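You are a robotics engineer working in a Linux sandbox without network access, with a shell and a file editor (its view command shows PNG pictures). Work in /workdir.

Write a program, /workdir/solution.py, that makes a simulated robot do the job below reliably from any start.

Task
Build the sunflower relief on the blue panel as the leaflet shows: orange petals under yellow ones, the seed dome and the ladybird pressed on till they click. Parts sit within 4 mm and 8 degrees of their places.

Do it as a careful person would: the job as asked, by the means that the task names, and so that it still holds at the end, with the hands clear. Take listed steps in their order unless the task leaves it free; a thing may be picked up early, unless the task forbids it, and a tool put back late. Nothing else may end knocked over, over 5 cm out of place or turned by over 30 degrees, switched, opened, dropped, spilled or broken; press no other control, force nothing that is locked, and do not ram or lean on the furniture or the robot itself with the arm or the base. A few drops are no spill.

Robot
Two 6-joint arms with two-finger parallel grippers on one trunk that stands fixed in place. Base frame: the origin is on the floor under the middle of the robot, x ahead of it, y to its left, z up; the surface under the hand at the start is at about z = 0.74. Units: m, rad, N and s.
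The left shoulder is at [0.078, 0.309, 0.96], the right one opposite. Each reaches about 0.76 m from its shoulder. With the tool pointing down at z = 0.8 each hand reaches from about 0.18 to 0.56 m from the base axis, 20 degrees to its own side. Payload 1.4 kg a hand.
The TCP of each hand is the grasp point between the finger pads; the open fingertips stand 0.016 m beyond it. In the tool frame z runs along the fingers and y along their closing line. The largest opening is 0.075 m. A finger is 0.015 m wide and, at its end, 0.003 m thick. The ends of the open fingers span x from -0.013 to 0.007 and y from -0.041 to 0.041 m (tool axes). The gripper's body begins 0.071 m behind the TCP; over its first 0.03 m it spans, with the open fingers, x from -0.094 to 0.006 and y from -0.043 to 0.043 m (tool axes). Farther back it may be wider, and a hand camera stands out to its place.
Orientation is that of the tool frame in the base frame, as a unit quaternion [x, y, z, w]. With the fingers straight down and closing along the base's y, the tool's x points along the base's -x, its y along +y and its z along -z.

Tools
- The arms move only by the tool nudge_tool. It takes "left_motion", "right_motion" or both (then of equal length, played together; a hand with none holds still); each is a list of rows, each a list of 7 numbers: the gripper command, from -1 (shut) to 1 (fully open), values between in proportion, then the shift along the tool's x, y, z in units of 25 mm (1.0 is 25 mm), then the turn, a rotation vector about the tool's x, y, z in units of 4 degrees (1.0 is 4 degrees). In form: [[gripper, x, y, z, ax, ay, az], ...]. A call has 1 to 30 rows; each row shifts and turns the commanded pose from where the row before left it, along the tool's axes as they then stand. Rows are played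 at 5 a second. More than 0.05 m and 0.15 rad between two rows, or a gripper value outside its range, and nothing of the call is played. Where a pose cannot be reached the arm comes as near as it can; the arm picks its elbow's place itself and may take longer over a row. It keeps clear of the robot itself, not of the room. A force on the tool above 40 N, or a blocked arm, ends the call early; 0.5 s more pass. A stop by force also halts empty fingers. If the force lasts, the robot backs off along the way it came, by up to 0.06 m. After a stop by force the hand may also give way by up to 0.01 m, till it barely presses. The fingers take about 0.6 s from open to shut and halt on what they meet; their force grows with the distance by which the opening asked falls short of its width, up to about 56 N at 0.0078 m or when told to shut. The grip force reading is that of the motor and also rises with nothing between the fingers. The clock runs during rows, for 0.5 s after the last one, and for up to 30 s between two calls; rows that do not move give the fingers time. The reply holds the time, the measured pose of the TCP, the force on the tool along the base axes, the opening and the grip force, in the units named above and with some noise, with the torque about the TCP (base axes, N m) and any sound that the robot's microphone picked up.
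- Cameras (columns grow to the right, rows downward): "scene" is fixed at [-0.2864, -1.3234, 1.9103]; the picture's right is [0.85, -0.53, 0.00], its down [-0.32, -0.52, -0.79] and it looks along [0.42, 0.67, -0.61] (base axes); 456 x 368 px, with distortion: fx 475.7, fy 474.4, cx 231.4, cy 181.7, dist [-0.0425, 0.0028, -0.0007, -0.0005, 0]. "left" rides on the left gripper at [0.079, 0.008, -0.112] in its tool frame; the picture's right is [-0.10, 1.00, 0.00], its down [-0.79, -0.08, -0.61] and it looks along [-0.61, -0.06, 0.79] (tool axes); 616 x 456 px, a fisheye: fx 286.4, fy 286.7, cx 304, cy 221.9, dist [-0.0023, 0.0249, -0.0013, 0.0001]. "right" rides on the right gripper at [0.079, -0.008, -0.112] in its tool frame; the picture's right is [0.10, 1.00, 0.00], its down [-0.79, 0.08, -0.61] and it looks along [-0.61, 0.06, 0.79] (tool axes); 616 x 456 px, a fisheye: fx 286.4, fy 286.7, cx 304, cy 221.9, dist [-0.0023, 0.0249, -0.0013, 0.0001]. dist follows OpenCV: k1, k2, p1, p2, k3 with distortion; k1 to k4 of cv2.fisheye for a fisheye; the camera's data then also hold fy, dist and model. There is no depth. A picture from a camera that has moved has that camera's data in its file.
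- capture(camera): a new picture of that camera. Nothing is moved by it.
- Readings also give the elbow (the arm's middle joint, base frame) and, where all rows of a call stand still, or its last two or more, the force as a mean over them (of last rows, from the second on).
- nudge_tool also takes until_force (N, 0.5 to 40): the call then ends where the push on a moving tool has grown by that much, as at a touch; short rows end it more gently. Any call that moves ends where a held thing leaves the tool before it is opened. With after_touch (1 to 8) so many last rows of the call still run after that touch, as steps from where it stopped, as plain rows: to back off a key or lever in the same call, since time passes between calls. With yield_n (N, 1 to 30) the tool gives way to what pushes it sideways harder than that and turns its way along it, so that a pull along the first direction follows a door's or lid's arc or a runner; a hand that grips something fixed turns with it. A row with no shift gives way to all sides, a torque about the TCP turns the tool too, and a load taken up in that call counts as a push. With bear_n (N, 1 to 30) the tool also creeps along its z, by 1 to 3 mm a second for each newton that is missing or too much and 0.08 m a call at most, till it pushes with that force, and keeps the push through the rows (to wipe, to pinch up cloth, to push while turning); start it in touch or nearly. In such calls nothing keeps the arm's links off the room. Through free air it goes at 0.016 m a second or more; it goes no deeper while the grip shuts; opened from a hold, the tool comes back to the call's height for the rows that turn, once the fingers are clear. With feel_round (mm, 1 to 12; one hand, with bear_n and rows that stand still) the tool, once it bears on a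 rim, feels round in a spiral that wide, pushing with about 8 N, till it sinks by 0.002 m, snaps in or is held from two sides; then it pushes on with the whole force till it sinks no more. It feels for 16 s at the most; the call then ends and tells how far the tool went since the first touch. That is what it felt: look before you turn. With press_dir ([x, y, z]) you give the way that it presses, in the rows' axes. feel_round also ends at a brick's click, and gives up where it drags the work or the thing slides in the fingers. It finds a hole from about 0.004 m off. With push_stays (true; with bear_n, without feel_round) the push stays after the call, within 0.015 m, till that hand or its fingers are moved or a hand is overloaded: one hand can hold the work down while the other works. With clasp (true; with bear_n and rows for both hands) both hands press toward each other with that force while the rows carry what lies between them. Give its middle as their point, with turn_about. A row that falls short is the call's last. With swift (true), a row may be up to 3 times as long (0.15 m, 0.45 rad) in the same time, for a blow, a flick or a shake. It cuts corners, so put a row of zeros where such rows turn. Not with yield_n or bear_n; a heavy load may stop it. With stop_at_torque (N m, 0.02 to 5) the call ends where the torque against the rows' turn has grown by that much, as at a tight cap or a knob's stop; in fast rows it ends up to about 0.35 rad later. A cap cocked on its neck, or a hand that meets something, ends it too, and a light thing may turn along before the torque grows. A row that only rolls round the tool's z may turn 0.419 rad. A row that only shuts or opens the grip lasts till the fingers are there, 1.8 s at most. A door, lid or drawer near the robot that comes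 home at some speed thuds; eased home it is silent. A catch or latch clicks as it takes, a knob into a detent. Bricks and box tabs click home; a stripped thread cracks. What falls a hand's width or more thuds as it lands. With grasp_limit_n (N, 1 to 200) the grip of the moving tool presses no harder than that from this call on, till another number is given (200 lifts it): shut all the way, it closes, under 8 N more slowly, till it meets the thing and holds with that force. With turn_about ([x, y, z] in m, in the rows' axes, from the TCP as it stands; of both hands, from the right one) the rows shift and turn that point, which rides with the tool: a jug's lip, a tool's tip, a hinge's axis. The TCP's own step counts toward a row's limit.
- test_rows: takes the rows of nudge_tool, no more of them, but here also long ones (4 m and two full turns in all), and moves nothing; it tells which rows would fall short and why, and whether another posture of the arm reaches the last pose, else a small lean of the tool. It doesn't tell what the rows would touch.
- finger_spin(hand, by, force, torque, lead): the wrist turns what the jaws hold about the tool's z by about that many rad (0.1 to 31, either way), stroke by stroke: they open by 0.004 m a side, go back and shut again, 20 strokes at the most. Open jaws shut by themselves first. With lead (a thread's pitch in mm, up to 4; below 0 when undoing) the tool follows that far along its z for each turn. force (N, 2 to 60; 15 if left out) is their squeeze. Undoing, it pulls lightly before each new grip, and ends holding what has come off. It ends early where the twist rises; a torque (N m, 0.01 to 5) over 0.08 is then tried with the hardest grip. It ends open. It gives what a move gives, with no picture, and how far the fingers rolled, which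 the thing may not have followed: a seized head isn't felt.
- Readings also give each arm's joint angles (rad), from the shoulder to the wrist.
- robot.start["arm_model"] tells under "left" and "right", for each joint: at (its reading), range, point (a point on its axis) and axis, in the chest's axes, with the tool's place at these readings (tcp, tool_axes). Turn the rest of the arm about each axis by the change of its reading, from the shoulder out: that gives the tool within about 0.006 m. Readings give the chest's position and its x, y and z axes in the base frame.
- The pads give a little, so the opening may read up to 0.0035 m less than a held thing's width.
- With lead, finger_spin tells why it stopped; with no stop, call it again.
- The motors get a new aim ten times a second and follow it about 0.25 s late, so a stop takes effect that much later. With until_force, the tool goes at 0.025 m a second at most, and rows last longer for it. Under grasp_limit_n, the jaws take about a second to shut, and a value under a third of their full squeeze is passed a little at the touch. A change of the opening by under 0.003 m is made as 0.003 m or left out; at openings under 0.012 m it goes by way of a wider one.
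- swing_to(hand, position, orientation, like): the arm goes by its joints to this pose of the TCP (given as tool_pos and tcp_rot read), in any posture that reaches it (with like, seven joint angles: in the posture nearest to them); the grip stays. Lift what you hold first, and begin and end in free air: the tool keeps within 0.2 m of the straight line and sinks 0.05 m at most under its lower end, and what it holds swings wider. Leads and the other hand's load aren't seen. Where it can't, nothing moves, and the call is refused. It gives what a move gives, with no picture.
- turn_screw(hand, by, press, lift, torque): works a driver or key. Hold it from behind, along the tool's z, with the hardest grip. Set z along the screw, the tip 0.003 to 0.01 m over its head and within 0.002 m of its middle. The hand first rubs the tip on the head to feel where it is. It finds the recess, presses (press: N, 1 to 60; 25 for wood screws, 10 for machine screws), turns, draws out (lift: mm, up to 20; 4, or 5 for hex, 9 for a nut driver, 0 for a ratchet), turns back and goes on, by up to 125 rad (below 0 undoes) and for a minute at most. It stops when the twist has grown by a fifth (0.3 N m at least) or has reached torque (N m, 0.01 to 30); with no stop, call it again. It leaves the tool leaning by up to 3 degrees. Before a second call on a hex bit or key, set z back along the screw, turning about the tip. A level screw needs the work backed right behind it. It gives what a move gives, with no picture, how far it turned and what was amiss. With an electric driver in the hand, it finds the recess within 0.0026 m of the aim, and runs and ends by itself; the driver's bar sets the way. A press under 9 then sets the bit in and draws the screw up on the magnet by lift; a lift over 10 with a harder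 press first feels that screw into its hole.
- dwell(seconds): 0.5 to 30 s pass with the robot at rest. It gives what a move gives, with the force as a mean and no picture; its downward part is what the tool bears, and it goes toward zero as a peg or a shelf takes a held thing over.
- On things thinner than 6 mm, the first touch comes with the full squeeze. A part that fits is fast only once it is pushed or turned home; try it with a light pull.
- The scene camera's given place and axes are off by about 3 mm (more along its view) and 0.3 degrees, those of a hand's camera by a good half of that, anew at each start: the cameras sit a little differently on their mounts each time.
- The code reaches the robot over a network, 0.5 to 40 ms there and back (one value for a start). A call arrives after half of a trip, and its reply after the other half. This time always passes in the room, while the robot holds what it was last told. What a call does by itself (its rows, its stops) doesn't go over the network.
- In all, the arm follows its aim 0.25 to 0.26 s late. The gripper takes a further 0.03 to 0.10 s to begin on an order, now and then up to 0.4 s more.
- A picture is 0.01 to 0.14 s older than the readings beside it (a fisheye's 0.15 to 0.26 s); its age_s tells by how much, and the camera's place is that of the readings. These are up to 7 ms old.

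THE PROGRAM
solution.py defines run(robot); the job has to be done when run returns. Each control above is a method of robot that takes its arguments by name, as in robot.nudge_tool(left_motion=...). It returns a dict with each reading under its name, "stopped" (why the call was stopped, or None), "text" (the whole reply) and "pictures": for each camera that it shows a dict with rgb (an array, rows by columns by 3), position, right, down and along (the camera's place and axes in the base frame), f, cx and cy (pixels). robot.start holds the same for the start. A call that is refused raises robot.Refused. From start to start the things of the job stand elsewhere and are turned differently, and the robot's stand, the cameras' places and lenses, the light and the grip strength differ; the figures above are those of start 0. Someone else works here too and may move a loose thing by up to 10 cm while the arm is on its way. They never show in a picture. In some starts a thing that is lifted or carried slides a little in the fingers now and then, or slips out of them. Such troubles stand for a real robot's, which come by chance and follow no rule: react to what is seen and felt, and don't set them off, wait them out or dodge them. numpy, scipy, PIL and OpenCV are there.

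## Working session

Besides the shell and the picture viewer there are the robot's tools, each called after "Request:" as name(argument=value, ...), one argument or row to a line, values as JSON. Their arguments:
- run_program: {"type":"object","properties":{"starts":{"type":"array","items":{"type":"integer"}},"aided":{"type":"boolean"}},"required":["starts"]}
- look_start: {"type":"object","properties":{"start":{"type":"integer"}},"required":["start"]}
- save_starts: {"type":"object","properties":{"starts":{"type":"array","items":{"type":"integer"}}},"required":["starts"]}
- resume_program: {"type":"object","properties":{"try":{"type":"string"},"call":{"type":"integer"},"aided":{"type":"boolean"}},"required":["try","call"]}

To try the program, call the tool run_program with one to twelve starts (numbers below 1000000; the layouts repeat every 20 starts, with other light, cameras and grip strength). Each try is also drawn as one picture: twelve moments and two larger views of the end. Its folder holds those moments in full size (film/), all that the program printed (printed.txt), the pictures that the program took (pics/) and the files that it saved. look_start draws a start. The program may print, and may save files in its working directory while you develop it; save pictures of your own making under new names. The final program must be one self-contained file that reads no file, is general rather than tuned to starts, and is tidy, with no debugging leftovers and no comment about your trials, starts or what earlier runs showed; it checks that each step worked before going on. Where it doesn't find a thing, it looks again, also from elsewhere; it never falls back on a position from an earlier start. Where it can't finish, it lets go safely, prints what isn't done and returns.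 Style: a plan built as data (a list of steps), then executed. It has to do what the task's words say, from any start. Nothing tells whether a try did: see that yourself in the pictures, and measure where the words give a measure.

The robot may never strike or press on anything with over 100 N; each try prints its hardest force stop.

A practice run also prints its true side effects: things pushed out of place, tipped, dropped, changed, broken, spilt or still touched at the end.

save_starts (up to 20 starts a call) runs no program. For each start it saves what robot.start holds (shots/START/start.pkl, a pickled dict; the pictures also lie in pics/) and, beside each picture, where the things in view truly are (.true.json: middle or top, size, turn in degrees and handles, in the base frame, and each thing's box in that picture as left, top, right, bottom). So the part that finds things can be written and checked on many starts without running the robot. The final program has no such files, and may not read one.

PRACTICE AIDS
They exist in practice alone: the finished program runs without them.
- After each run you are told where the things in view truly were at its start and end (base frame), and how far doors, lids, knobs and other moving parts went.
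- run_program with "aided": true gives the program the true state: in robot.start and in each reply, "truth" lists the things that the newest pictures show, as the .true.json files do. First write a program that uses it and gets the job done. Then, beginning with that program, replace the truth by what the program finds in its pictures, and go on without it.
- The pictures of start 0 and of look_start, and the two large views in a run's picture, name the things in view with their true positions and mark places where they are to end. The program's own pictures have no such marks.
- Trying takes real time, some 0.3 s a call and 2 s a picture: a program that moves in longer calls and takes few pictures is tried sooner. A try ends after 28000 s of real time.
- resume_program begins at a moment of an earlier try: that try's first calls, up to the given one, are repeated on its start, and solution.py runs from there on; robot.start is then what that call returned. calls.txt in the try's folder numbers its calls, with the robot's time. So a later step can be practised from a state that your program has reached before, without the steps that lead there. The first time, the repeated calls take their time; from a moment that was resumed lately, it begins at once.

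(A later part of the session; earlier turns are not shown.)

Request:
run_program(
  starts=[16,4,9,11,12,14],
  aided=true,
)

```text
start 16: the program ran to its end; ended at 1077 s after 661 calls; force stops 0; side effects: none; picture: runs/023_start16/film.png
truly, at the start (base frame, m): blue relief panel middle [0.334, -0.234, 0.763], turned -90.0 degrees; orange petal middle [0.271, -0.068, 0.745], turned 1.0 degrees; orange petal middle [0.412, 0.007, 0.745], turned -162.0 degrees; orange petal middle [0.314, 0.117, 0.745], turned 168.0 degrees; orange petal middle [0.227, 0.055, 0.745], turned 8.0 degrees; orange petal middle [0.505, -0.078, 0.744], turned -5.0 degrees; orange petal middle [0.408, 0.134, 0.744], turned 73.0 degrees; yellow petal middle [0.292, -0.016, 0.745], turned 179.0 degrees; yellow petal middle [0.322, 0.184, 0.744], turned 173.0 degrees; yellow petal middle [0.57, 0.035, 0.744], turned -52.0 degrees; yellow petal middle [0.213, 0.181, 0.744], turned -50.0 degrees; yellow petal middle [0.375, -0.088, 0.744], turned 3.0 degrees; yellow petal middle [0.673, 0.024, 0.744], turned -170.0 degrees; green leaf middle [0.192, -0.484, 0.744], turned -77.0 degrees; green leaf middle [0.286, -0.575, 0.744], turned -166.0 degrees; flower stem middle [0.407, -0.397, 0.744], turned -95.0 degrees
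truly, at the end (base frame, m): blue relief panel middle [0.351, -0.22, 0.763], turned -87.0 degrees; orange petal middle [0.398, -0.165, 0.756], turned 95.0 degrees; orange petal middle [0.357, -0.246, 0.756], turned -148.0 degrees; orange petal middle [0.448, -0.242, 0.756], turned -28.0 degrees; orange petal middle [0.354, -0.193, 0.756], turned 153.0 degrees; orange petal middle [0.403, -0.27, 0.756], turned -89.0 degrees; orange petal middle [0.446, -0.189, 0.756], turned 32.0 degrees; yellow petal middle [0.348, -0.22, 0.766], turned -177.0 degrees; yellow petal middle [0.454, -0.215, 0.766], turned 3.0 degrees; yellow petal middle [0.426, -0.17, 0.766], turned 62.0 degrees; yellow petal middle [0.377, -0.264, 0.766], turned -117.0 degrees; yellow petal middle [0.429, -0.262, 0.766], turned -58.0 degrees; yellow petal middle [0.372, -0.173, 0.766], turned 124.0 degrees; green leaf middle [0.248, -0.274, 0.756], turned -73.0 degrees; green leaf middle [0.229, -0.176, 0.756], turned 83.0 degrees; flower stem middle [0.268, -0.224, 0.756], turned -87.0 degrees
661 The sunflower is built.
calls 661 cpu 91

start 4: the program ran to its end; ended at 1268 s after 771 calls; force stops 0; side effects: none; picture: runs/023_start4/film.png
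truly, at the start (base frame, m): blue relief panel middle [0.505, -0.275, 0.763], turned -90.0 degrees; orange petal middle [0.735, -0.05, 0.744], turned -121.0 degrees; orange petal middle [0.477, 0.107, 0.744], turned -101.0 degrees; orange petal middle [0.371, 0.021, 0.744], turned -98.0 degrees; orange petal middle [0.356, -0.122, 0.744], turned -172.0 degrees; orange petal middle [0.611, -0.06, 0.745], turned -180.0 degrees; orange petal middle [0.586, 0.114, 0.744], turned 57.0 degrees; yellow petal middle [0.475, -0.073, 0.745], turned -178.0 degrees; yellow petal middle [0.364, 0.133, 0.744], turned -2.0 degrees; yellow petal middle [0.471, -0.125, 0.745], turned -5.0 degrees; yellow petal middle [0.619, 0.021, 0.744], turned 177.0 degrees; yellow petal middle [0.57, -0.127, 0.745], turned 6.0 degrees; yellow petal middle [0.744, 0.132, 0.744], turned 125.0 degrees; green leaf middle [0.381, -0.509, 0.744], turned 27.0 degrees; green leaf middle [0.429, -0.591, 0.744], turned 163.0 degrees; flower stem middle [0.478, -0.425, 0.744], turned -85.0 degrees
truly, at the end (base frame, m): blue relief panel middle [0.505, -0.275, 0.763], turned -90.0 degrees; orange petal middle [0.601, -0.248, 0.756], turned 30.0 degrees; orange petal middle [0.553, -0.328, 0.756], turned -93.0 degrees; orange petal middle [0.508, -0.248, 0.756], turned 150.0 degrees; orange petal middle [0.509, -0.301, 0.756], turned -150.0 degrees; orange petal middle [0.554, -0.222, 0.756], turned 91.0 degrees; orange petal middle [0.6, -0.301, 0.756], turned -30.0 degrees; yellow petal middle [0.501, -0.275, 0.766], turned 180.0 degrees; yellow petal middle [0.58, -0.229, 0.766], turned 63.0 degrees; yellow petal middle [0.527, -0.32, 0.766], turned -122.0 degrees; yellow petal middle [0.527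, -0.23, 0.766], turned 123.0 degrees; yellow petal middle [0.608, -0.275, 0.766], turned 0.0 degrees; yellow petal middle [0.58, -0.321, 0.766], turned -63.0 degrees; green leaf middle [0.399, -0.324, 0.756], turned -77.0 degrees; green leaf middle [0.384, -0.225, 0.756], turned 82.0 degrees; flower stem middle [0.421, -0.275, 0.756], turned -90.0 degrees
120 the orange petal is not where it was seen; looking again
252 the orange petal can not be seated in this hold; looking again
390 the panel is not seen; looking again
771 The sunflower is built.
calls 771 cpu 109

start 9: the program ran to its end; ended at 539 s after 325 calls; force stops 0; side effects: none; picture: runs/023_start9/film.png
truly, at the start (base frame, m): blue relief panel middle [0.433, -0.131, 0.763], turned -89.0 degrees; orange petal middle [0.27, 0.024, 0.745], turned -15.0 degrees; orange petal middle [0.278, 0.169, 0.744], turned 167.0 degrees; orange petal middle [0.417, 0.284, 0.744], turned -26.0 degrees; orange petal middle [0.379, 0.214, 0.744], turned -169.0 degrees; orange petal middle [0.538, 0.081, 0.745], turned -176.0 degrees; orange petal middle [0.684, 0.16, 0.744], turned 88.0 degrees; yellow petal middle [0.272, 0.087, 0.744], turned 4.0 degrees; yellow petal middle [0.277, 0.273, 0.744], turned -132.0 degrees; yellow petal middle [0.409, 0.067, 0.745], turned -30.0 degrees; yellow petal middle [0.48, 0.149, 0.744], turned 177.0 degrees; yellow petal middle [0.514, 0.026, 0.745], turned 10.0 degrees; yellow petal middle [0.54, 0.219, 0.744], turned 155.0 degrees; green leaf middle [0.316, -0.34, 0.744], turned -177.0 degrees; green leaf middle [0.444, -0.423, 0.744], turned -62.0 degrees; flower stem middle [0.288, -0.278, 0.744], turned -88.0 degrees
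truly, at the end (base frame, m): blue relief panel middle [0.433, -0.131, 0.763], turned -89.0 degrees; orange petal middle [0.484, -0.183, 0.756], turned -89.0 degrees; orange petal middle [0.482, -0.078, 0.756], turned 91.0 degrees; orange petal middle [0.438, -0.158, 0.756], turned -149.0 degrees; orange petal middle [0.437, -0.105, 0.756], turned 151.0 degrees; orange petal middle [0.529, -0.103, 0.756], turned 31.0 degrees; orange petal middle [0.748, 0.099, 0.744], turned 73.0 degrees; yellow petal middle [0.272, 0.087, 0.744], turned 4.0 degrees; yellow petal middle [0.409, 0.067, 0.745], turned -30.0 degrees; yellow petal middle [0.48, 0.149, 0.744], turned 177.0 degrees; yellow petal middle [0.514, 0.026, 0.745], turned 10.0 degrees; yellow petal middle [0.54, 0.219, 0.744], turned 155.0 degrees; green leaf middle [0.329, -0.182, 0.756], turned -75.0 degrees; green leaf middle [0.313, -0.084, 0.756], turned 80.0 degrees; flower stem middle [0.35, -0.133, 0.756], turned -89.0 degrees; seed ring middle [0.516, -0.312, 0.744], turned -26.0 degrees
325 Not done: 1 x orange petal, 6 x yellow petal, 1 x seed ring, 1 x seed dome, 1 x ladybird
calls 325 cpu 48

start 11: the program ran to its end; ended at 1281 s after 755 calls; force stops 0; side effects: none; picture: runs/023_start11/film.png
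truly, at the start (base frame, m): blue relief panel middle [0.455, -0.125, 0.763], turned -90.0 degrees; orange petal middle [0.316, 0.04, 0.745], turned -4.0 degrees; orange petal middle [0.442, 0.108, 0.745], turned 177.0 degrees; orange petal middle [0.449, 0.219, 0.744], turned -171.0 degrees; orange petal middle [0.332, 0.172, 0.745], turned 2.0 degrees; orange petal middle [0.596, 0.091, 0.745], turned 152.0 degrees; orange petal middle [0.589, 0.164, 0.745], turned 0.0 degrees; yellow petal middle [0.305, 0.106, 0.745], turned 174.0 degrees; yellow petal middle [0.412, 0.292, 0.745], turned 161.0 degrees; yellow petal middle [0.447, 0.045, 0.745], turned -24.0 degrees; yellow petal middle [0.447, 0.159, 0.745], turned 0.0 degrees; yellow petal middle [0.561, 0.027, 0.745], turned 2.0 degrees; yellow petal middle [0.666, 0.248, 0.744], turned 106.0 degrees; green leaf middle [0.419, -0.362, 0.744], turned 9.0 degrees; green leaf middle [0.48, -0.441, 0.744], turned -167.0 degrees; flower stem middle [0.44, -0.276, 0.744], turned -79.0 degrees
truly, at the end (base frame, m): blue relief panel middle [0.455, -0.125, 0.763], turned -90.0 degrees; orange petal middle [0.505, -0.178, 0.756], turned -91.0 degrees; orange petal middle [0.459, -0.152, 0.756], turned -150.0 degrees; orange petal middle [0.459, -0.099, 0.756], turned 151.0 degrees; orange petal middle [0.551, -0.099, 0.756], turned 29.0 degrees; orange petal middle [0.505, -0.072, 0.756], turned 90.0 degrees; orange petal middle [0.551, -0.152, 0.756], turned -31.0 degrees; yellow petal middle [0.452, -0.125, 0.766], turned 180.0 degrees; yellow petal middle [0.531, -0.079, 0.766], turned 61.0 degrees; yellow petal middle [0.478, -0.171, 0.766], turned -121.0 degrees; yellow petal middle [0.531, -0.172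, 0.766], turned -61.0 degrees; yellow petal middle [0.479, -0.079, 0.766], turned 120.0 degrees; yellow petal middle [0.558, -0.125, 0.766], turned 0.0 degrees; green leaf middle [0.335, -0.075, 0.756], turned 80.0 degrees; green leaf middle [0.35, -0.175, 0.756], turned -76.0 degrees; flower stem middle [0.372, -0.125, 0.756], turned -90.0 degrees
453 the yellow petal is not where it was seen; looking again
755 The sunflower is built.
calls 755 cpu 99

start 12: the program ran to its end; ended at 891 s after 592 calls; force stops 0; side effects: none; picture: runs/023_start12/film.png
truly, at the start (base frame, m): blue relief panel middle [0.385, -0.224, 0.763], turned -89.0 degrees; orange petal middle [0.281, -0.06, 0.745], turned 4.0 degrees; orange petal middle [0.398, -0.011, 0.745], turned -172.0 degrees; orange petal middle [0.367, 0.158, 0.744], turned 75.0 degrees; orange petal middle [0.273, 0.091, 0.745], turned -15.0 degrees; orange petal middle [0.513, -0.006, 0.744], turned 162.0 degrees; orange petal middle [0.508, 0.055, 0.745], turned -3.0 degrees; yellow petal middle [0.264, 0.021, 0.745], turned 160.0 degrees; yellow petal middle [0.285, 0.175, 0.744], turned -110.0 degrees; yellow petal middle [0.386, -0.077, 0.745], turned -5.0 degrees; yellow petal middle [0.381, 0.064, 0.744], turned -153.0 degrees; yellow petal middle [0.532, -0.07, 0.745], turned -5.0 degrees; yellow petal middle [0.549, 0.151, 0.744], turned 60.0 degrees; green leaf middle [0.371, -0.547, 0.744], turned 139.0 degrees; green leaf middle [0.258, -0.493, 0.744], turned -86.0 degrees; flower stem middle [0.353, -0.366, 0.744], turned -94.0 degrees
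truly, at the end (base frame, m): blue relief panel middle [0.384, -0.223, 0.763], turned -89.0 degrees; orange petal middle [0.435, -0.276, 0.756], turned -89.0 degrees; orange petal middle [0.388, -0.197, 0.756], turned 150.0 degrees; orange petal middle [0.48, -0.196, 0.756], turned 31.0 degrees; orange petal middle [0.389, -0.25, 0.756], turned -150.0 degrees; orange petal middle [0.433, -0.17, 0.756], turned 92.0 degrees; orange petal middle [0.481, -0.249, 0.756], turned -28.0 degrees; yellow petal middle [0.381, -0.223, 0.766], turned -180.0 degrees; yellow petal middle [0.407, -0.178, 0.766], turned 122.0 degrees; yellow petal middle [0.46, -0.177, 0.766], turned 61.0 degrees; yellow petal middle [0.408, -0.269, 0.766], turned -120.0 degrees; yellow petal middle [0.487, -0.223, 0.766], turned 0.0 degrees; yellow petal middle [0.461, -0.268, 0.766], turned -60.0 degrees; green leaf middle [0.28, -0.274, 0.756], turned -75.0 degrees; green leaf middle [0.264, -0.175, 0.756], turned 81.0 degrees; flower stem middle [0.301, -0.224, 0.756], turned -89.0 degrees
592 The sunflower is built.
calls 592 cpu 69

start 14: the program ran to its end; ended at 1021 s after 680 calls; force stops 0; side effects: none; picture: runs/023_start14/film.png
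truly, at the start (base frame, m): blue relief panel middle [0.399, -0.269, 0.763], turned -89.0 degrees; orange petal middle [0.318, -0.113, 0.744], turned 11.0 degrees; orange petal middle [0.387, -0.05, 0.745], turned -169.0 degrees; orange petal middle [0.399, 0.131, 0.744], turned -178.0 degrees; orange petal middle [0.282, 0.13, 0.744], turned 41.0 degrees; orange petal middle [0.397, 0.028, 0.744], turned 27.0 degrees; orange petal middle [0.495, -0.044, 0.745], turned 5.0 degrees; yellow petal middle [0.283, -0.057, 0.745], turned 178.0 degrees; yellow petal middle [0.263, 0.022, 0.744], turned 78.0 degrees; yellow petal middle [0.588, -0.094, 0.744], turned 87.0 degrees; yellow petal middle [0.671, 0.145, 0.744], turned 28.0 degrees; yellow petal middle [0.507, -0.108, 0.745], turned 6.0 degrees; yellow petal middle [0.491, 0.043, 0.744], turned -82.0 degrees; green leaf middle [0.4, -0.509, 0.744], turned -5.0 degrees; green leaf middle [0.272, -0.572, 0.744], turned -162.0 degrees; flower stem middle [0.308, -0.425, 0.744], turned -100.0 degrees
truly, at the end (base frame, m): blue relief panel middle [0.399, -0.269, 0.763], turned -89.0 degrees; orange petal middle [0.448, -0.215, 0.756], turned 91.0 degrees; orange petal middle [0.404, -0.296, 0.756], turned -148.0 degrees; orange petal middle [0.403, -0.242, 0.756], turned 151.0 degrees; orange petal middle [0.45, -0.321, 0.756], turned -89.0 degrees; orange petal middle [0.494, -0.241, 0.756], turned 30.0 degrees; orange petal middle [0.495, -0.293, 0.756], turned -29.0 degrees; yellow petal middle [0.396, -0.269, 0.766], turned -179.0 degrees; yellow petal middle [0.502, -0.266, 0.766], turned 1.0 degrees; yellow petal middle [0.421, -0.223, 0.766], turned 123.0 degrees; yellow petal middle [0.424, -0.314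, 0.766], turned -118.0 degrees; yellow petal middle [0.474, -0.221, 0.766], turned 62.0 degrees; yellow petal middle [0.477, -0.313, 0.766], turned -59.0 degrees; green leaf middle [0.279, -0.221, 0.756], turned 81.0 degrees; green leaf middle [0.295, -0.32, 0.756], turned -74.0 degrees; flower stem middle [0.316, -0.27, 0.756], turned -89.0 degrees
467 the yellow petal is not where it was seen; looking again
624 the ladybird is not where it was seen; looking again
680 The sunflower is built.
calls 680 cpu 90
```

```bash
cd /workdir; wc -l src/*; grep -v -E "^[0-9]+ (panel|hand|miss|down|left|press|slid)" runs/023_start9/log.txt | tail -60; ls runs/023_start9
```

```text
   87 src/a_geom.py
  269 src/b_models.py
  289 src/c_vision.py
  178 src/d_arm.py
  327 src/e_world.py
  227 src/f_plan.py
  419 src/g_build.py
 1796 total
34 == stem seat right 0 0.01 0.03 [ 293.7 -274.3] [ 354.6 -125.4]
58 == leaf seat right 8 0.01 0.06 [ 324.2 -335. ] [ 334.8 -175.5]
88 == leaf seat right 0 0.04 0.03 [ 457.2 -414.6] [315.7 -77.4]
118 == orange petal seat right 0 0.06 0.09 [268.3  29.7] [ 490.7 -172. ]
142 feel  it sank and bears again, or is held from two sides; the com [[0.0005, -0.0005, -0.0064]]
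150 == orange petal seat left 29 0.16 0.45 [372.3 225.9] [441.  -94.3]
177 feel it sank and bears again, or is held from two sides; the comm [[-0.0003, 0.0006, -0.0065]]
185 == orange petal seat right 4 0.82 0.12 [272.9 176.9] [486.5 -66.9]
208 feel  it sank and bears again, or is held from two sides; the com [[0.0005, -0.001, -0.0054]]
216 == orange petal relay left 29 0.16 1.65 [537.3  95. ] [288. 176.]
236 == orange petal seat right 5 0.14 0.3 [288.3 172.2] [533.8 -90.9]
264 == orange petal relay left 18 0.25 2.23 [406.7 297.9] [320.  48.]
283 == orange petal seat right 13 0.14 0.3 [319.3  46. ] [ 444.9 -146.3]
309 == orange petal drag left -784 0.3 0.58 [679.7 182.1] [541.1 102.1]
317 touch [-4.8 -0.1 -9.1] [ 2.6 -1.   3.4]
318 pulled [-138.6  -80.     0. ] [-1.2  7.3 -8.2] [4.3 0.9 1.9]
323 search orange petal
325 !! Not done: 1 x orange petal, 6 x yellow petal, 1 x seed ring, 1 x seed dome, 1 x ladybird
calls.txt
film
film.png
log.pkl
log.txt
pics
printed.txt
solution.py
```

```bash
cd /workdir; cat src/f_plan*
```

```text
# ---------------------------------------------------------------- choosing moves and routes

# A way for an arm to hold a part at a pose. grip: the tool's pose in the part's frame. seat: where it is seated, if so.
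Hold = namedtuple('Hold', 'cost arm grip width pose opening seat', defaults=[0, None])
# action: the builder's method that takes the thing from one hold to the other. way: the number of the arm and the grip.
Move = namedtuple('Move', 'cost action thing way take leave')

GAPS, SNUG, SHUT = (8, 6, 4, 2.5), (2.5,), (0.1,)  # beside each open finger: to take a part, to leave it, to press
BEARINGS = range(0, 360, 30)
PIN_GRIP, PIN_WIDTH = FLOWER @ flat(z=22), 10.1
RAKES = ((0, 35, 0), (0, 45, 0), (0, 45, 60), (0, 55, 90), (0, 60, 90), (20, 50, 70), (-20, 50, 70))  # turn, pitch and roll


def cheapest(options):
    return min(options, key=lambda option: option.cost)


def dearer(option, extra):
    return option._replace(cost=option.cost + extra)


def strain(arm, tool):
    """How awkward a pose of the tool is for the joints; infinite if they can't take it and rise from it."""
    above = raised(tool, 30)
    room = min(arm.room(tool), arm.room(above))
    if room < 0.05:
        return np.inf
    joints = arm.readings(above)
    return 2 * max(0, 0.25 - room) + max(0, 0.8 - joints[2]) + 0.05 * abs(joints[5]) + (180 - tilt_of(tool)) / 150


def hold(arm, grip, width, pose, terrain, gaps=GAPS):
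    """The hold with the widest of the gaps that there is room for, and its cost."""
    tool, options = pose @ grip, [Hold(np.inf, arm, grip, width, pose)]
    cost = strain(arm, tool)
    for gap in gaps if cost < np.inf else ():
        opening = min(width + 2 * gap, FULL_OPENING)
        depth = terrain.overlap(apply(tool, hand_points(opening))) - 2.5
        if tool[0, 3] < 340:
            depth = max(depth, *(arm.intrusion(raised(tool, height), hand_balls(opening)) for height in (0, 30)))
        if depth < 12:
            options.append(Hold(cost + 0.3 * (gaps[0] / gap - 1) + (depth > 0) * (4 + depth / 4), arm, grip, width, pose, opening))
        if depth <= 0:
            break
    return cheapest(options)


def grazing(grip):
    """The cost of a grip from which the hand's camera sees the part at a low angle."""
    return (max(0, np.arcsin(-grip[2, 0]) / DEG - 10) / 25) ** 2


def outward(arm, pose):
    return np.r_[unit(pose[:2, 3] - arm.root[:2]), 0]


class Planner:
    """Chooses the next move toward filling these seats: straight in, by way of a free spot, or a drag into reach."""

    def __init__(self, bench, kind, seats):
        self.bench, self.kind, self.seats = bench, kind, seats
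        self.stray = next((thing for thing in bench.at_hand(kind) if thing.astray), None)
        self.terrain = Terrain(bench, but=self.stray)

    def holds(self, pose, terrain, gaps=GAPS):
        """For each arm and grip, the best hold of the part at this pose."""
        return [cheapest(hold(arm, *grip, pose @ turned, terrain, gaps) for turned in self.kind.turns)
                for arm, grip in product(self.bench.arms, self.kind.grips)]

    def seatings(self):
        """For each arm and grip, the best seat."""
        options = [[dearer(option, seat.reluctance(way) + grazing(option.grip))._replace(seat=seat)
                    for way, option in enumerate(self.holds(self.bench.panel.pose @ seat.pose, self.terrain, SNUG))]
                   for seat in self.seats]
        return [cheapest(same_way) for same_way in zip(*options)]

    def spots(self):
        """A sample of the poses at which a part can be laid down."""
        for margin in (20, 12, 6):
            spots = list(self.terrain.free_spots(self.kind, self.bench.kit_area, margin))
            picked = np.random.default_rng(0).permutation(len(spots))[:200 // len(self.kind.turns)]
            yield from (spots[i] for i in picked)
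            if len(spots) > 40:
                return

    def relayings(self, seatings):
        """For each arm and grip, the best spot to lay the part down at, counting its way on to a seat."""
        options = [[dearer(option, np.inf) for option in seatings]]
        for spot in self.spots():
            holds = self.holds(spot, self.terrain)
            onward = min(take.cost + leave.cost for take, leave in zip(holds, seatings))
            options.append([dearer(option, 1 + onward) for option in holds])
        return [cheapest(same_way) for same_way in zip(*options)]

    def touches(self, thing, terrain):
        """Holds with shut fingers, their pads on the part or their tips behind it, and the bearings they can pull it at."""
        kind, body = self.kind, apply(thing.pose, self.kind.points)
        for arm, along in product(self.bench.arms, np.linspace(-0.7, 0.7, 5) * kind.radius):
            out = outward(arm, thing.pose)
            heading, point = np.arctan2(out[1], out[0]), apply(thing.pose, [along, 0, 0])
            styles = [(attitude(heading + yaw * DEG, pitch * DEG, 0, 0), point + [0, 0, kind.height], 0, BEARINGS)
                      for yaw, pitch in product(range(-120, 121, 30), (-20, 0, 20, 35, 45)) if kind.height < 10]
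            for bearing in (bearing for bearing in BEARINGS if flat(yaw=bearing)[:3, 0] @ out < -0.15):
                ahead, aside, _ = ((body - point) @ flat(yaw=bearing)[:3, :3]).T
                depth = -ahead[abs(aside) < 6].min(initial=0)
                behind = point + apply(flat(yaw=bearing), [-depth - 7, 0, 3])
                styles += [(attitude(heading + yaw * DEG, pitch * DEG, 0, side * roll * DEG), behind, depth / 25, [bearing])
                           for (yaw, pitch, roll), side in product(RAKES, (1, -1)) if roll or side > 0]
            for rot, tip, cost, bearings in styles:
                touch = hold(arm, inv(thing.pose) @ fingertip_at(rot, tip, 1), 0, thing.pose, terrain, SHUT)
                yield dearer(touch, cost + abs(along) / 20), bearings

    def drags(self, thing, terrain):
        """Drags that leave the thing easier to take."""
        @lru_cache(None)
        def outlook(bearing, length):
            """Where the thing gets to, and the cost of what it bumps into and of taking it there."""
            poses = [flat(*apply(flat(yaw=bearing), [part, 0, 0])) @ thing.pose for part in range(length, 0, -20)]
            depths = np.array([terrain.overlap(apply(pose, self.kind.underside * [1.1, 1.3, 1])) for pose in poses])
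            near, far = sorted(np.linalg.norm(poses[0][:2, 3] - arm.root[:2]) for arm in self.bench.arms)
            prospect = min(cheapest(self.holds(poses[0], terrain)).cost, 3 + max(0, near - 540) / 25 + (far - near) / 80)
            return poses[0], prospect + (depths > 2).sum() + length / 500 if depths.max() < 10 else np.inf

        touches = [(dearer(touch, thing.reluctance(-1 - i)), -1 - i, bearings)
                   for i, (touch, bearings) in enumerate(self.touches(thing, terrain)) if touch.cost < np.inf]
        touches.sort(key=lambda entry: entry[0].cost)
        for touch, way, bearings in touches[:12] + touches[12:120:4]:
            for bearing in bearings:
                worst = touch.cost
                for length in range(20, 181 if len(bearings) > 1 else 81, 20):
                    pose, cost = outlook(bearing, length)
                    end = hold(touch.arm, touch.grip, 0, pose, terrain, SHUT)
                    worst = max(worst, end.cost)
                    if worst + cost == np.inf:
                        break
                    yield Move(2.5 + worst + cost + (length == 20), 'drag', thing, way, touch, end._replace(cost=cost))

    def shifts(self):
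        """Ways to draw the panel along by its middle pin, if it lies so that none of the seats is easy to get at."""
        panel, around = self.bench.panel, Terrain(self.bench, but=self.bench.panel)
        ease = lambda pose: min(cheapest(self.holds(pose @ seat.pose, around, SNUG)).cost for seat in self.seats)
        if ease(panel.pose) < 3:
            return
        take = cheapest(hold(arm, PIN_GRIP @ flat(yaw=yaw) @ tilted, PIN_WIDTH, panel.pose, self.terrain)
                        for arm, yaw, tilted in product(self.bench.arms, BEARINGS, TILTED))
        under = lambda pose: (Terrain.read(around.heights, apply(pose, PANEL.underside[::7])) - TABLE_Z).clip(0)
        for bearing, length in product(range(0, 360, 45), (25, 40)):
            pose = flat(*apply(flat(yaw=bearing), [length, 0, 0])) @ panel.pose
            bumps = max(0, under(pose).sum() - under(panel.pose).sum()) / 150
            cost = take.cost + strain(take.arm, pose @ take.grip) + ease(pose) + bumps + length / 50
            yield Move(cost + panel.reluctance(0), 'shift', panel, 0, take, take._replace(pose=pose))

    def next_move(self):
        """The best move, or None if there is no part at hand that can be moved."""
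        for seat in self.seats if self.stray else ():
            goal = self.bench.panel.pose @ seat.pose
            if self.stray.matches(self.kind, goal, 4) and not seat.tries['confirm']:
                leave = cheapest(self.holds(self.kind.like(goal, self.stray.pose), self.terrain, SNUG))._replace(seat=seat)
                return Move(0, 'confirm', self.stray, 0, leave, leave)
        things = [self.stray] if self.stray else self.bench.at_hand(self.kind)[:len(self.seats)]
        terrains = {thing: Terrain(self.bench, but=thing) for thing in things}
        takes = {thing: self.holds(thing.pose, terrain) for thing, terrain in terrains.items()}

        def carries(action, leaves):
            return [Move(take.cost + leave.cost + thing.reluctance(way), action, thing, way, take, leave)
                    for thing in takes for way, (take, leave) in enumerate(zip(takes[thing], leaves))]

        if not takes:
            return None
        seatings = self.seatings()
        move, least = cheapest(carries('seat', seatings)), cheapest(seatings).cost
        shift = min(self.shifts(), key=lambda shift: shift.cost, default=None) if least > 3 else None
        if shift and shift.cost < min(least, 12):
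            return shift
        if move.cost > least + 1.2:
            move = cheapest([move, *carries('relay', self.relayings(seatings))])
        for thing in things:
            if move.cost > least + 3.5:
                move = cheapest([move, *(dearer(drag, least) for drag in self.drags(thing, terrains[thing]))])
        return move if move.cost < 30 else None

    def set_down(self, held):
        """The best hold near by at which to lay down a part that is held so."""
        options = [hold(held.arm, held.grip, held.width, spot @ turned, self.terrain)
                   for spot in self.spots() for turned in self.kind.turns]
        return cheapest([dearer(held, np.inf), *(dearer(option, apart(option.pose, held.arm.pose) / 300) for option in options)])


def over(arm, pose, height, radius=np.inf):
    """The pose lifted till the TCP is that high, drawn in to the radius or as the arm needs, and eased off the limits."""
    out, elbow = outward(arm, pose), min(0.5, arm.readings(pose)[2])
    beyond = max(0, (pose[:3, 3] - arm.root) @ out - radius)
    lifted = flat(*(-beyond * out[:2]), max(0, height - pose[2, 3])) @ pose
    for _ in range(50):
        if arm.readings(lifted)[2] >= elbow:
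            break
        lifted = flat(*(-3 * out)) @ lifted
    margin = np.clip(arm.room(pose), 0.03, 0.1)
    return arm.posed(arm.readings(lifted).clip(LOWEST + margin, HIGHEST - margin))


def route(arm, terrain, goal, load):
    """Poses that take the tool, with a load made of these points, up, across and down to the goal."""
    start, ways, opening = arm.pose, [], round(arm.opening)
    points, balls = np.vstack([hand_points(opening), load]), np.vstack([hand_balls(opening), level(load, 15)])
    if np.linalg.norm(untwist(inv(start) @ goal) * [1, 1, 1, 100, 100, 100]) < 25:
        return [goal]
    near, wide = cv2.dilate(terrain.heights, square(3)), cv2.dilate(terrain.wary, square(15)) + 20

    def risk(pose):
        """Counts most where the arm would touch or fall short, a little where it comes close."""
        elbow, wrist, _ = arm.links(arm.joints(pose))
        body = np.vstack([apply(pose, points), np.linspace(elbow, wrist, 8) - [0, 0, 50]])
        touch, close = ((terrain.read(heights, body) - body[:, 2]).max() for heights in (near, wide))
        lacks = np.clip([touch, close, arm.intrusion(pose, balls), 1000 * (0.01 - arm.room(pose))], 0, 20)
        return lacks @ [10, 0.5, 10, 10]

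    for height, radius in product((825, 850, 900, 940, 980), (np.inf, 430, 320, 250)):
        way = [over(arm, start, height), over(arm, start, height, radius), over(arm, goal, height, radius), over(arm, goal, height)]
        way = [*(way[::3] if radius == np.inf else way), goal]
        legs = [sum(map(risk, arm.path(a, arm.joints(b), 15))) for a, b in zip([start, *way], way)]
        ways.append((sum(legs) + (height - 825) / 10 + (radius < np.inf) * 10, way))
        if not any(legs[1:-1]):
            break
    return min(ways, key=lambda entry: entry[0])[1]
```

```bash
cd /workdir; cat src/g_build*
```

```text
# ---------------------------------------------------------------- the job

# seats: the parts' poses in the panel's frame. peg: how far what they go on stands above the seat.
Step = namedtuple('Step', 'kind seats peg clicks')
PLAN = [
    Step(STEM, [flat(-83.08, 0)], 7.2, False),
    Step(LEAF, [at @ flat(-LEAF.slot) for at in LEAF_TABS], 8, False),
    Step(ORANGE_PETAL, [FLOWER @ flat(yaw=yaw) @ flat(53) for yaw in range(30, 360, 60)], 8, False),
    Step(YELLOW_PETAL, [FLOWER @ flat(yaw=yaw) @ flat(53, 0, 9.1) for yaw in range(0, 360, 60)], 8, False),
    Step(RING, [FLOWER @ flat(z=17.2)], 17.3, False),
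    Step(DOME, [FLOWER @ flat(z=25.4)], 9, True),
    Step(LADYBIRD, [LADYBIRD_PIN], 6.85, True),
]

# Postures as Arm.posture takes them.
SURVEY = {
    'right': ((-55, 260, 890, 0, 8, -10), (-25, 300, 890, 0, -8, 10), (-25, 440, 890, 15, -8, -25), (5, 430, 900, 15, 0, 30),
              (5, 290, 860, -5, -8, -10), (35, 340, 890, 5, 8, 40), (35, 460, 900, 20, 8, 30), (-5, 380, 910, 8, 0, -15)),
    'left': ((-10, 480, 980, 22, 0, -10), (-30, 500, 970, 22, -8, -10), (-50, 450, 940, 12, 8, -40), (-45, 330, 940, 0, -8, -30),
             (-40, 240, 960, -10, 0, 0), (-25, 380, 960, 8, 8, 20), (-5, 290, 980, 5, 0, 10), (10, 240, 980, -10, 0, 0)),
}
PARKED = {'right': (-35, 270, 900), 'left': (40, 270, 980)}


class Builder:
    def __init__(self, robot):
        self.arms = [Arm(robot, side) for side in SURVEY]
        self.bench = Bench(self.arms)
        self.arm = None  # the one that is at work
        self.held = None  # its hold, while it has a part
        self.anchor = None  # the grip as it was taken or was last seen to have slid to
        self.panel = None  # the panel's pose as its last picture had it

    # -------- getting about

    def survey(self):
        """Looks over the bench with both hands, and once more from higher up if need be; tells whether it found the panel."""
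        for rise in (0, 30):
            views = []
            for arm in self.arms:
                for posture in (*SURVEY[arm.side], PARKED[arm.side]):
                    try:
                        arm.move(raised(arm.posture(*posture), rise))
                    except Trouble as trouble:
                        print(trouble)
                        arm.restate_aim()
                    views += [arm.look()] if posture in SURVEY[arm.side] else []
            self.bench.study(views)
            if self.bench.panel:
                return True
        print('The panel is not to be seen.')
        return False

    def travel(self, arm, goal, kind=None):
        """Takes the arm to the goal, with a part of this kind in its hold, once the other arm is out of the way."""
        if arm is not self.arm:
            self.park()
        self.arm, load = arm, apply(inv(self.held.grip), kind.points) if kind else np.empty((0, 3))
        if arm.width > arm.opening + 3 and not kind:
            arm.set_opening(arm.opening)
        arm.move(*route(arm, Terrain(self.bench), goal, load))
        if np.linalg.norm(arm.aim[:3, 3] - arm.read[:3, 3]) > 25:
            raise Trouble(f'the {arm.side} arm fell short')

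    def park(self):
        if self.arm:
            self.travel(self.arm, self.arm.posture(*PARKED[self.arm.side]))
            self.arm = None

    def look_round(self):
        """One picture, with which the panel and the loose parts are brought up to date."""
        view = self.arm.look()
        self.panel = self.bench.find_panel(view)
        seen = self.bench.observe(view, self.panel)
        return view, seen

    def search(self, kind, near):
        """Looks for such a part from one more place over the kit each time that it is asked, beginning near this pose."""
        places = [(arm, arm.posture(heading, radius, 880, pitch, 0, 25 * (-1) ** i))
                  for arm in self.arms for i, heading in enumerate(range(-75, 76, 25))
                  for radius, pitch in ((240, -10), (330, 0), (430, 10), (520, 25))]
        for arm, pose in sorted(places, key=lambda place: apart(place[1], near) + 150 * (place[0] is not self.arm)):
            inside = self.bench.beyond_kit(pose) < 50
            if inside and hold(arm, np.eye(4), FULL_OPENING, raised(pose, -50), Terrain(self.bench), SNUG).cost < 3:
                arm.opening = FULL_OPENING
                self.travel(arm, pose)
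                view, _ = self.look_round()
                self.bench.find_stray(view, self.panel, kind)
                yield True

    # -------- taking and leaving parts

    def approach(self, thing, take, height):
        """Hovers over a part till a picture has it where it is expected, and gives its pose there."""
        arm, kind, pose = take.arm, thing.kind, take.pose
        for _ in range(3):
            self.travel(arm, over(arm, pose @ take.grip, (pose @ take.grip)[2, 3] + height))
            view, seen = self.look_round()
            if thing.astray:
                fit = self.bench.find_stray(view, self.panel, kind)
                found = fit and thing
            else:
                fit = seen.get(thing) or check_part(view, kind, pose, self.bench.scene(view, self.panel))
                found = fit and self.bench.enter(view, kind, fit)
            self.bench.weed(first=found)
            if found is not thing:
                self.bench.strike_off(thing)
                raise Trouble(f'the {kind.name} is not where it was seen')
            expected, pose = pose, kind.like(fit.pose, pose)
            pose = pose if thing.astray else levelled(pose, pose[2, 3])
            if apart(pose, expected) < 6 and abs(yaw_of(inv(expected) @ pose)) < 10:
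                return pose
            if strain(arm, pose @ take.grip) == np.inf:
                break
        raise Trouble(f'the {kind.name} is hard to get at')

    def pick(self, thing, take):
        arm, kind = take.arm, thing.kind
        arm.opening, self.arms[0].clicked, self.arms[1].clicked = take.opening, False, False
        tool = self.approach(thing, take, 25) @ take.grip
        lag = 0.7 * arm.lag
        arm.move(raised(tool, 11), raised(tool, -4), stride=8, lag=lag, rest=3)
        log('down', six(inv(tool @ inv(take.grip)) @ arm.pose @ inv(take.grip)), arm.force)
        if arm.pose[2, 3] > tool[2, 3] + 5:
            raise Trouble(f'the fingers met something beside the {kind.name}')
        arm.set_opening(0)
        if abs(arm.width + 1 - take.width) > 3:
            raise Trouble(f'the fingers hold {arm.width:.0f} mm, which is no {kind.name}')
        self.held, self.anchor = take, take.grip
        self.bench.strike_off(thing)
        arm.move(raised(tool, 15), stride=10, lag=lag, rest=0)
        arm.move(over(arm, tool, 825), lag=lag)
        view = arm.look()
        self.check_hold(view, kind, self.bench.scene(view))

    def check_hold(self, view, kind, others):
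        """Measures how the part lies in the fingers."""
        if abs(self.arm.width + 1 - self.held.width) > 6:
            raise Trouble(f'the {kind.name} has slipped from the fingers')
        expected = view.tool @ inv(self.anchor)
        fit = view.fit(kind.model, expected, others, spread(1.5, 0.5, 1, 1, 2, 2), (7, 4, 2, 2))
        log('hand', six(inv(expected) @ fit.pose), round(fit.support, 2), fit.count, round(self.arm.width, 1))
        if fit.support < 0.75:
            slides = [twist([x, 0, z, 0, pitch * DEG, 0]) for x, z, pitch in product((-6, 0, 6), (-3, 0), (-12, 0, 12))]
            fits = [view.fit(kind.model, expected @ slide, others, spread(4, 1, 3, 1, 8, 4), (7, 4, 2, 2)) for slide in slides]
            slid = max(fits, key=lambda fit: fit.support * fit.count)
            log('slid?', six(inv(expected) @ slid.pose), round(slid.support, 2), slid.count)
            if slid.support > max(0.7, fit.support + 0.15) and slid.count > max(20, 1.2 * fit.count):
                fit, self.anchor = slid, inv(kind.like(slid.pose, expected)) @ view.tool
        if fit.support > 0.5:
            self.held = self.held._replace(grip=inv(kind.like(fit.pose, expected)) @ view.tool)

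    def let_go(self, opening):
        """Eases off, opens the fingers and rises clear."""
        arm, tool = self.arm, self.arm.pose
        arm.move(tool)
        arm.set_opening(opening)
        self.held = None
        arm.move(raised(tool, 20), stride=10, rest=0)
        arm.move(over(arm, tool, tool[2, 3] + 45), stride=15, rest=0)
        arm.set_opening(FULL_OPENING)

    def lay_down(self, kind, leave):
        arm, tool = self.arm, leave.pose @ self.held.grip
        self.travel(arm, raised(tool, 25), kind)
        view = arm.look()
        self.check_hold(view, kind, self.bench.scene(view))
        tool = leave.pose @ self.held.grip
        arm.move(raised(tool, 8), raised(tool, -5), stride=6, lag=0.7 * arm.lag, rest=3)
        self.let_go(leave.opening)
        self.bench.loose.append(Thing(kind, leave.pose))
        self.look_round()

    # -------- seating parts

    def sight(self, kind, goal):
        """One picture of the panel and the held part; gives how far the part's sockets are off their goal."""
        view = self.arm.look()
        part = [(kind.model, view.tool @ inv(self.held.grip))]
        fit = self.bench.track_panel(view, self.panel, part, (7, 4, 2, 2)) or self.bench.search_panel(view, part)
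        if fit is None:
            raise Trouble('the panel is not seen')
        self.panel = fit.pose
        self.check_hold(view, kind, self.bench.scene(view, self.panel))
        miss = apply(inv(self.panel @ goal) @ view.tool @ inv(self.held.grip), kind.sockets) - kind.sockets
        log('miss', miss.ravel(), round(fit.support, 2), fit.count, self.arm.force)
        if abs(miss[:, :2]).max() > 15:
            raise Trouble('the panel has moved')
        return miss

    def hover(self, step, goal):
        """Carries the part to above its goal, wherever the panel proves to be."""
        arm, kind, height = self.arm, step.kind, max(step.peg + 20, 44 - goal[2, 3])
        self.panel = self.bench.panel.pose
        for _ in range(4):
            if hold(arm, self.held.grip, self.held.width, self.panel @ goal, Terrain(self.bench), SNUG).cost == np.inf:
                break
            self.travel(arm, raised(self.panel @ goal @ self.held.grip, height), kind)
            view = arm.look()
            expected, self.panel = self.panel, self.bench.find_panel(view, [(kind.model, view.tool @ inv(self.held.grip))])
            if self.panel is None:
                raise Trouble('the panel is not seen')
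            self.check_hold(view, kind, self.bench.scene(view, self.panel))
            if apart(expected @ goal, self.panel @ goal) < 10:
                return
        raise Trouble(f'the {kind.name} can not be seated in this hold')

    def thread(self, step, goal):
        """Lines the part up over its peg and lowers it; tells whether it went on."""
        arm, kind, peg = self.arm, step.kind, step.peg
        tool = lambda height: raised(self.panel @ goal @ self.held.grip, height)
        arm.move(tool(peg + 19), tool(peg + 13), stride=6, lag=0.7 * arm.lag)
        self.sight(kind, goal)
        lag = arm.lag
        for _ in range(4):
            arm.move(tool(peg + 9), tool(peg + 3), stride=5, lag=lag)
            if abs(self.sight(kind, goal)[:, :2]).max() < 0.7:
                break
            lag = (lag + arm.lag) / 2
        lag = arm.lag
        arm.move(tool(peg - 5), stride=2.5, lag=lag, rest=1)
        arm.move(tool(peg - 5), stride=2.5, lag=lag, force=(0, 0, -4), rest=3)
        if self.is_on(step, goal):
            arm.move(tool(0), stride=3, lag=lag, force=(0, 0, -3), rest=3)
            return True
        arm.feel_round()
        return self.is_on(step, goal)

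    def is_on(self, step, goal):
        miss = self.sight(step.kind, goal)
        return miss[:, 2].max() < step.peg - 3.2 and abs(miss[:, :2]).max() < 4

    def inspect(self, kind, goal):
        """The pose in the panel's frame of a part that has been left on its peg."""
        view = self.arm.look()
        self.panel = self.bench.find_panel(view, [(kind.model, self.panel @ goal)])
        if self.panel is None:
            raise Trouble('the panel is not seen')
        others = self.bench.scene(view, self.panel)
        fit = view.fit(kind.model, self.panel @ goal, others, spread(2, 2, 3, 3, 3, 4), (7, 4, 2, 2))
        fit = by_pattern(view, fit, others) if kind is LADYBIRD else fit
        off = inv(self.panel @ goal) @ kind.like(fit.pose, self.panel @ goal)
        log('left', six(off), round(fit.support, 2), fit.count)
        if fit.support < 0.45 or np.hypot(*off[:2, 3]) > 3.5 or abs(yaw_of(off)) > 5.5:
            raise Trouble(f'the {kind.name} is not on its peg')
        return goal @ off

    def press(self, step, goal, seat):
        """Presses on top of the part with the fingertips: lightly, or till it clicks."""
        kind, terrain = step.kind, Terrain(self.bench)
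        top = apply(goal, [kind.slot / 2, 0, kind.height])
        options = [hold(self.arm, flat(*top, yaw) @ tilted, 4, self.panel, terrain, SHUT)
                   for yaw in range(0, 360, 30) for tilted in TILTED]
        way = min(range(len(options)), key=lambda i: options[i].cost + seat.tries[-1 - i])
        seat.tries[-1 - way] += 1
        arm, grip = self.arm, options[way].grip
        self.travel(arm, raised(self.panel @ grip, 30))
        self.inspect(kind, goal)
        if apart(arm.pose, self.panel @ grip) > 15:
            return
        arm.opening, tool, lag = 4, self.panel @ grip, 0.7 * arm.lag
        arm.move(raised(tool, 12), raised(tool, 5), stride=5, lag=lag, rest=3)
        lag = arm.lag
        arm.move(raised(tool, -2), stride=3, lag=lag, rest=0)
        for force in (4, 10, 16, 22, 28, 34) if step.clicks else (4, 8):
            arm.move(tool, stride=4, lag=lag, force=(0, 0, -force), rest=3)
            log('press', force, arm.pose[:3, 3] - tool[:3, 3], arm.force, arm.clicked)
            if arm.clicked or apart(arm.pose, tool) > 6:
                break
        arm.move(tool, raised(tool, 20), stride=10, rest=0)
        arm.move(over(arm, tool, tool[2, 3] + 35), stride=15, rest=0)
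        arm.set_opening(FULL_OPENING)

    def secure(self, step, goal, seat):
        """Sees to it that a part on its peg is home; gives its pose in the panel's frame."""
        for presses in range(4):
            if step.clicks and any(arm.clicked for arm in self.arms):
                return goal
            pose = self.inspect(step.kind, goal)
            proud = apply(inv(goal) @ pose, step.kind.sockets)[:, 2].max() > 2.5 or tilt_of(pose) > 4
            if not step.clicks and (presses > 1 or not proud):
                return pose
            self.press(step, goal, seat)
        raise Trouble(f'the {step.kind.name} did not click')

    # -------- the moves

    def seat(self, step, move):
        kind, seat = step.kind, move.leave.seat
        goal = inv(self.bench.panel.pose) @ move.leave.pose
        self.pick(move.thing, move.take)
        seat.tries[move.way] += 1
        self.hover(step, goal)
        if not any(self.thread(step, goal) for _ in range(3)):
            raise Trouble(f'the {kind.name} does not go on')
        self.let_go(move.leave.opening)
        self.bench.add_to_relief(kind, levelled(self.secure(step, goal, seat), goal[2, 3]))
        return seat

    def confirm(self, step, move):
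        """Deals with a part that proves to be on its seat already."""
        leave, goal = move.leave, inv(self.bench.panel.pose) @ move.leave.pose
        leave.seat.tries['confirm'] += 1
        leave.arm.opening, self.panel = FULL_OPENING, self.bench.panel.pose
        self.travel(leave.arm, over(leave.arm, leave.pose @ leave.grip, goal[2, 3] + PANEL_Z + 60))
        self.bench.strike_off(move.thing)
        self.bench.add_to_relief(step.kind, levelled(self.secure(step, goal, leave.seat), goal[2, 3]))
        return leave.seat

    def shift(self, step, move):
        arm, take, panel = move.take.arm, move.take, move.thing
        arm.opening = take.opening
        self.travel(arm, raised(take.pose @ take.grip, 28))
        self.look_round()
        if self.panel is None or self.bench.panel is not panel:
            raise Trouble('the panel is not where it was seen')
        tool, shift, lag = self.panel @ take.grip, move.leave.pose[:3, 3] - take.pose[:3, 3], 0.7 * arm.lag
        arm.move(raised(tool, 14), tool, stride=7, lag=lag, rest=3)
        arm.set_opening(take.width - 5)
        if abs(arm.width + 1 - take.width) > 3:
            raise Trouble("the fingers missed the panel's pin")
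        arm.move(frame(pos=shift) @ tool, stride=4, lag=arm.lag, force=3 * unit(shift), rest=3)
        log('shifted', shift, arm.pose[:3, 3] - tool[:3, 3], arm.force)
        self.bench.enter_panel(arm.pose @ inv(take.grip))
        self.let_go(take.opening)
        self.look_round()

    def relay(self, step, move):
        self.pick(move.thing, move.take)
        self.lay_down(step.kind, move.leave)

    def drag(self, step, move):
        arm, take, thing = move.take.arm, move.take, move.thing
        arm.opening = 50
        tool = self.approach(thing, take, 65) @ take.grip
        shift = move.leave.pose[:3, 3] - take.pose[:3, 3]
        way = [frame(pos=share * shift) @ tool for share in np.linspace(0, 1, 5)]
        arm.opening = 0
        arm.move(over(arm, tool, tool[2, 3] + 30), raised(tool, 12), stride=8, rest=3)
        lag = 0.7 * arm.lag
        arm.move(raised(tool, -2), stride=5, lag=lag)
        self.bench.strike_off(thing)
        arm.move(tool, stride=5, lag=lag, force=(0, 0, -4))
        log('touch', arm.pose[:3, 3] - tool[:3, 3], arm.force)
        arm.move(*way, stride=8, force=2 * unit(shift) - [0, 0, 4.3], rest=3)
        log('pulled', shift, arm.pose[:3, 3] - way[-1][:3, 3], arm.force)
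        end = arm.pose
        arm.move(end, raised(end, 25), over(arm, end, end[2, 3] + 65), stride=15, rest=0)
        arm.set_opening(50)
        self.look_round()

    def recover(self, kind):
        """After trouble: lifts the hand clear, lays down what it still holds, and looks."""
        arm = self.arm
        if self.held and arm.width < self.held.width - 8:
            self.held = None
        if not self.held and arm.opening < arm.width:
            arm.set_opening(arm.width + 5)
        arm.move(raised(arm.pose, 20), over(arm, arm.pose, 825), stride=15)
        arm.restate_aim()
        if self.held:
            self.lay_down(kind, Planner(self.bench, kind, []).set_down(self.held))
        else:
            arm.set_opening(FULL_OPENING)
            self.look_round()

    def do(self, step, seats):
        """Fills the step's seats, striking each one off the list."""
        kind, bench = step.kind, self.bench
        looks, troubled = self.search(kind, bench.panel.pose), False
        for _ in range(50 + 10 * len(seats)):
            try:
                if troubled:
                    self.recover(kind)
                    looks, troubled = self.search(kind, self.arm.pose), False
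                bench.calibrate(1)
                bench.weed()
                bench.map_clutter()
                if len(bench.at_hand(kind)) < len(seats) and next(looks, False):
                    log('search', kind.name)
                    continue
                move = Planner(bench, kind, seats).next_move()
                if move is None:
                    return
                log('==', kind.name, move.action, move.take.arm.side, move.way, round(move.take.cost, 2), round(move.leave.cost, 2), move.take.pose[:2, 3], move.leave.pose[:2, 3])
                move.thing.tries[move.way] += 1
                filled = getattr(self, move.action)(step, move)
                seats[:] = [seat for seat in seats if seat is not filled]
                if not seats:
                    return
                looks = self.search(kind, move.leave.pose) if move.action != 'seat' else looks
            except Trouble as trouble:
                print(f'{trouble}; looking again')
                troubled = True

    def withdraw(self, kind):
        """Lays down what is still held and takes the hands clear."""
        for attempt in range(3):
            try:
                if self.arm and (attempt or self.held):
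                    self.recover(kind)
                return self.park()
            except Trouble as trouble:
                print(trouble)


def run(robot):
    builder = Builder(robot)
    left = [(step, [Thing(step.kind, pose) for pose in step.seats]) for step in PLAN]
    if builder.survey():
        for step, seats in left:
            builder.do(step, seats)
            if seats:
                break
        builder.withdraw(step.kind)
    missing = [f'{len(seats)} x {step.kind.name}' for step, seats in left if seats]
    print('Not done: ' + ', '.join(missing) if missing else 'The sunflower is built.')
```

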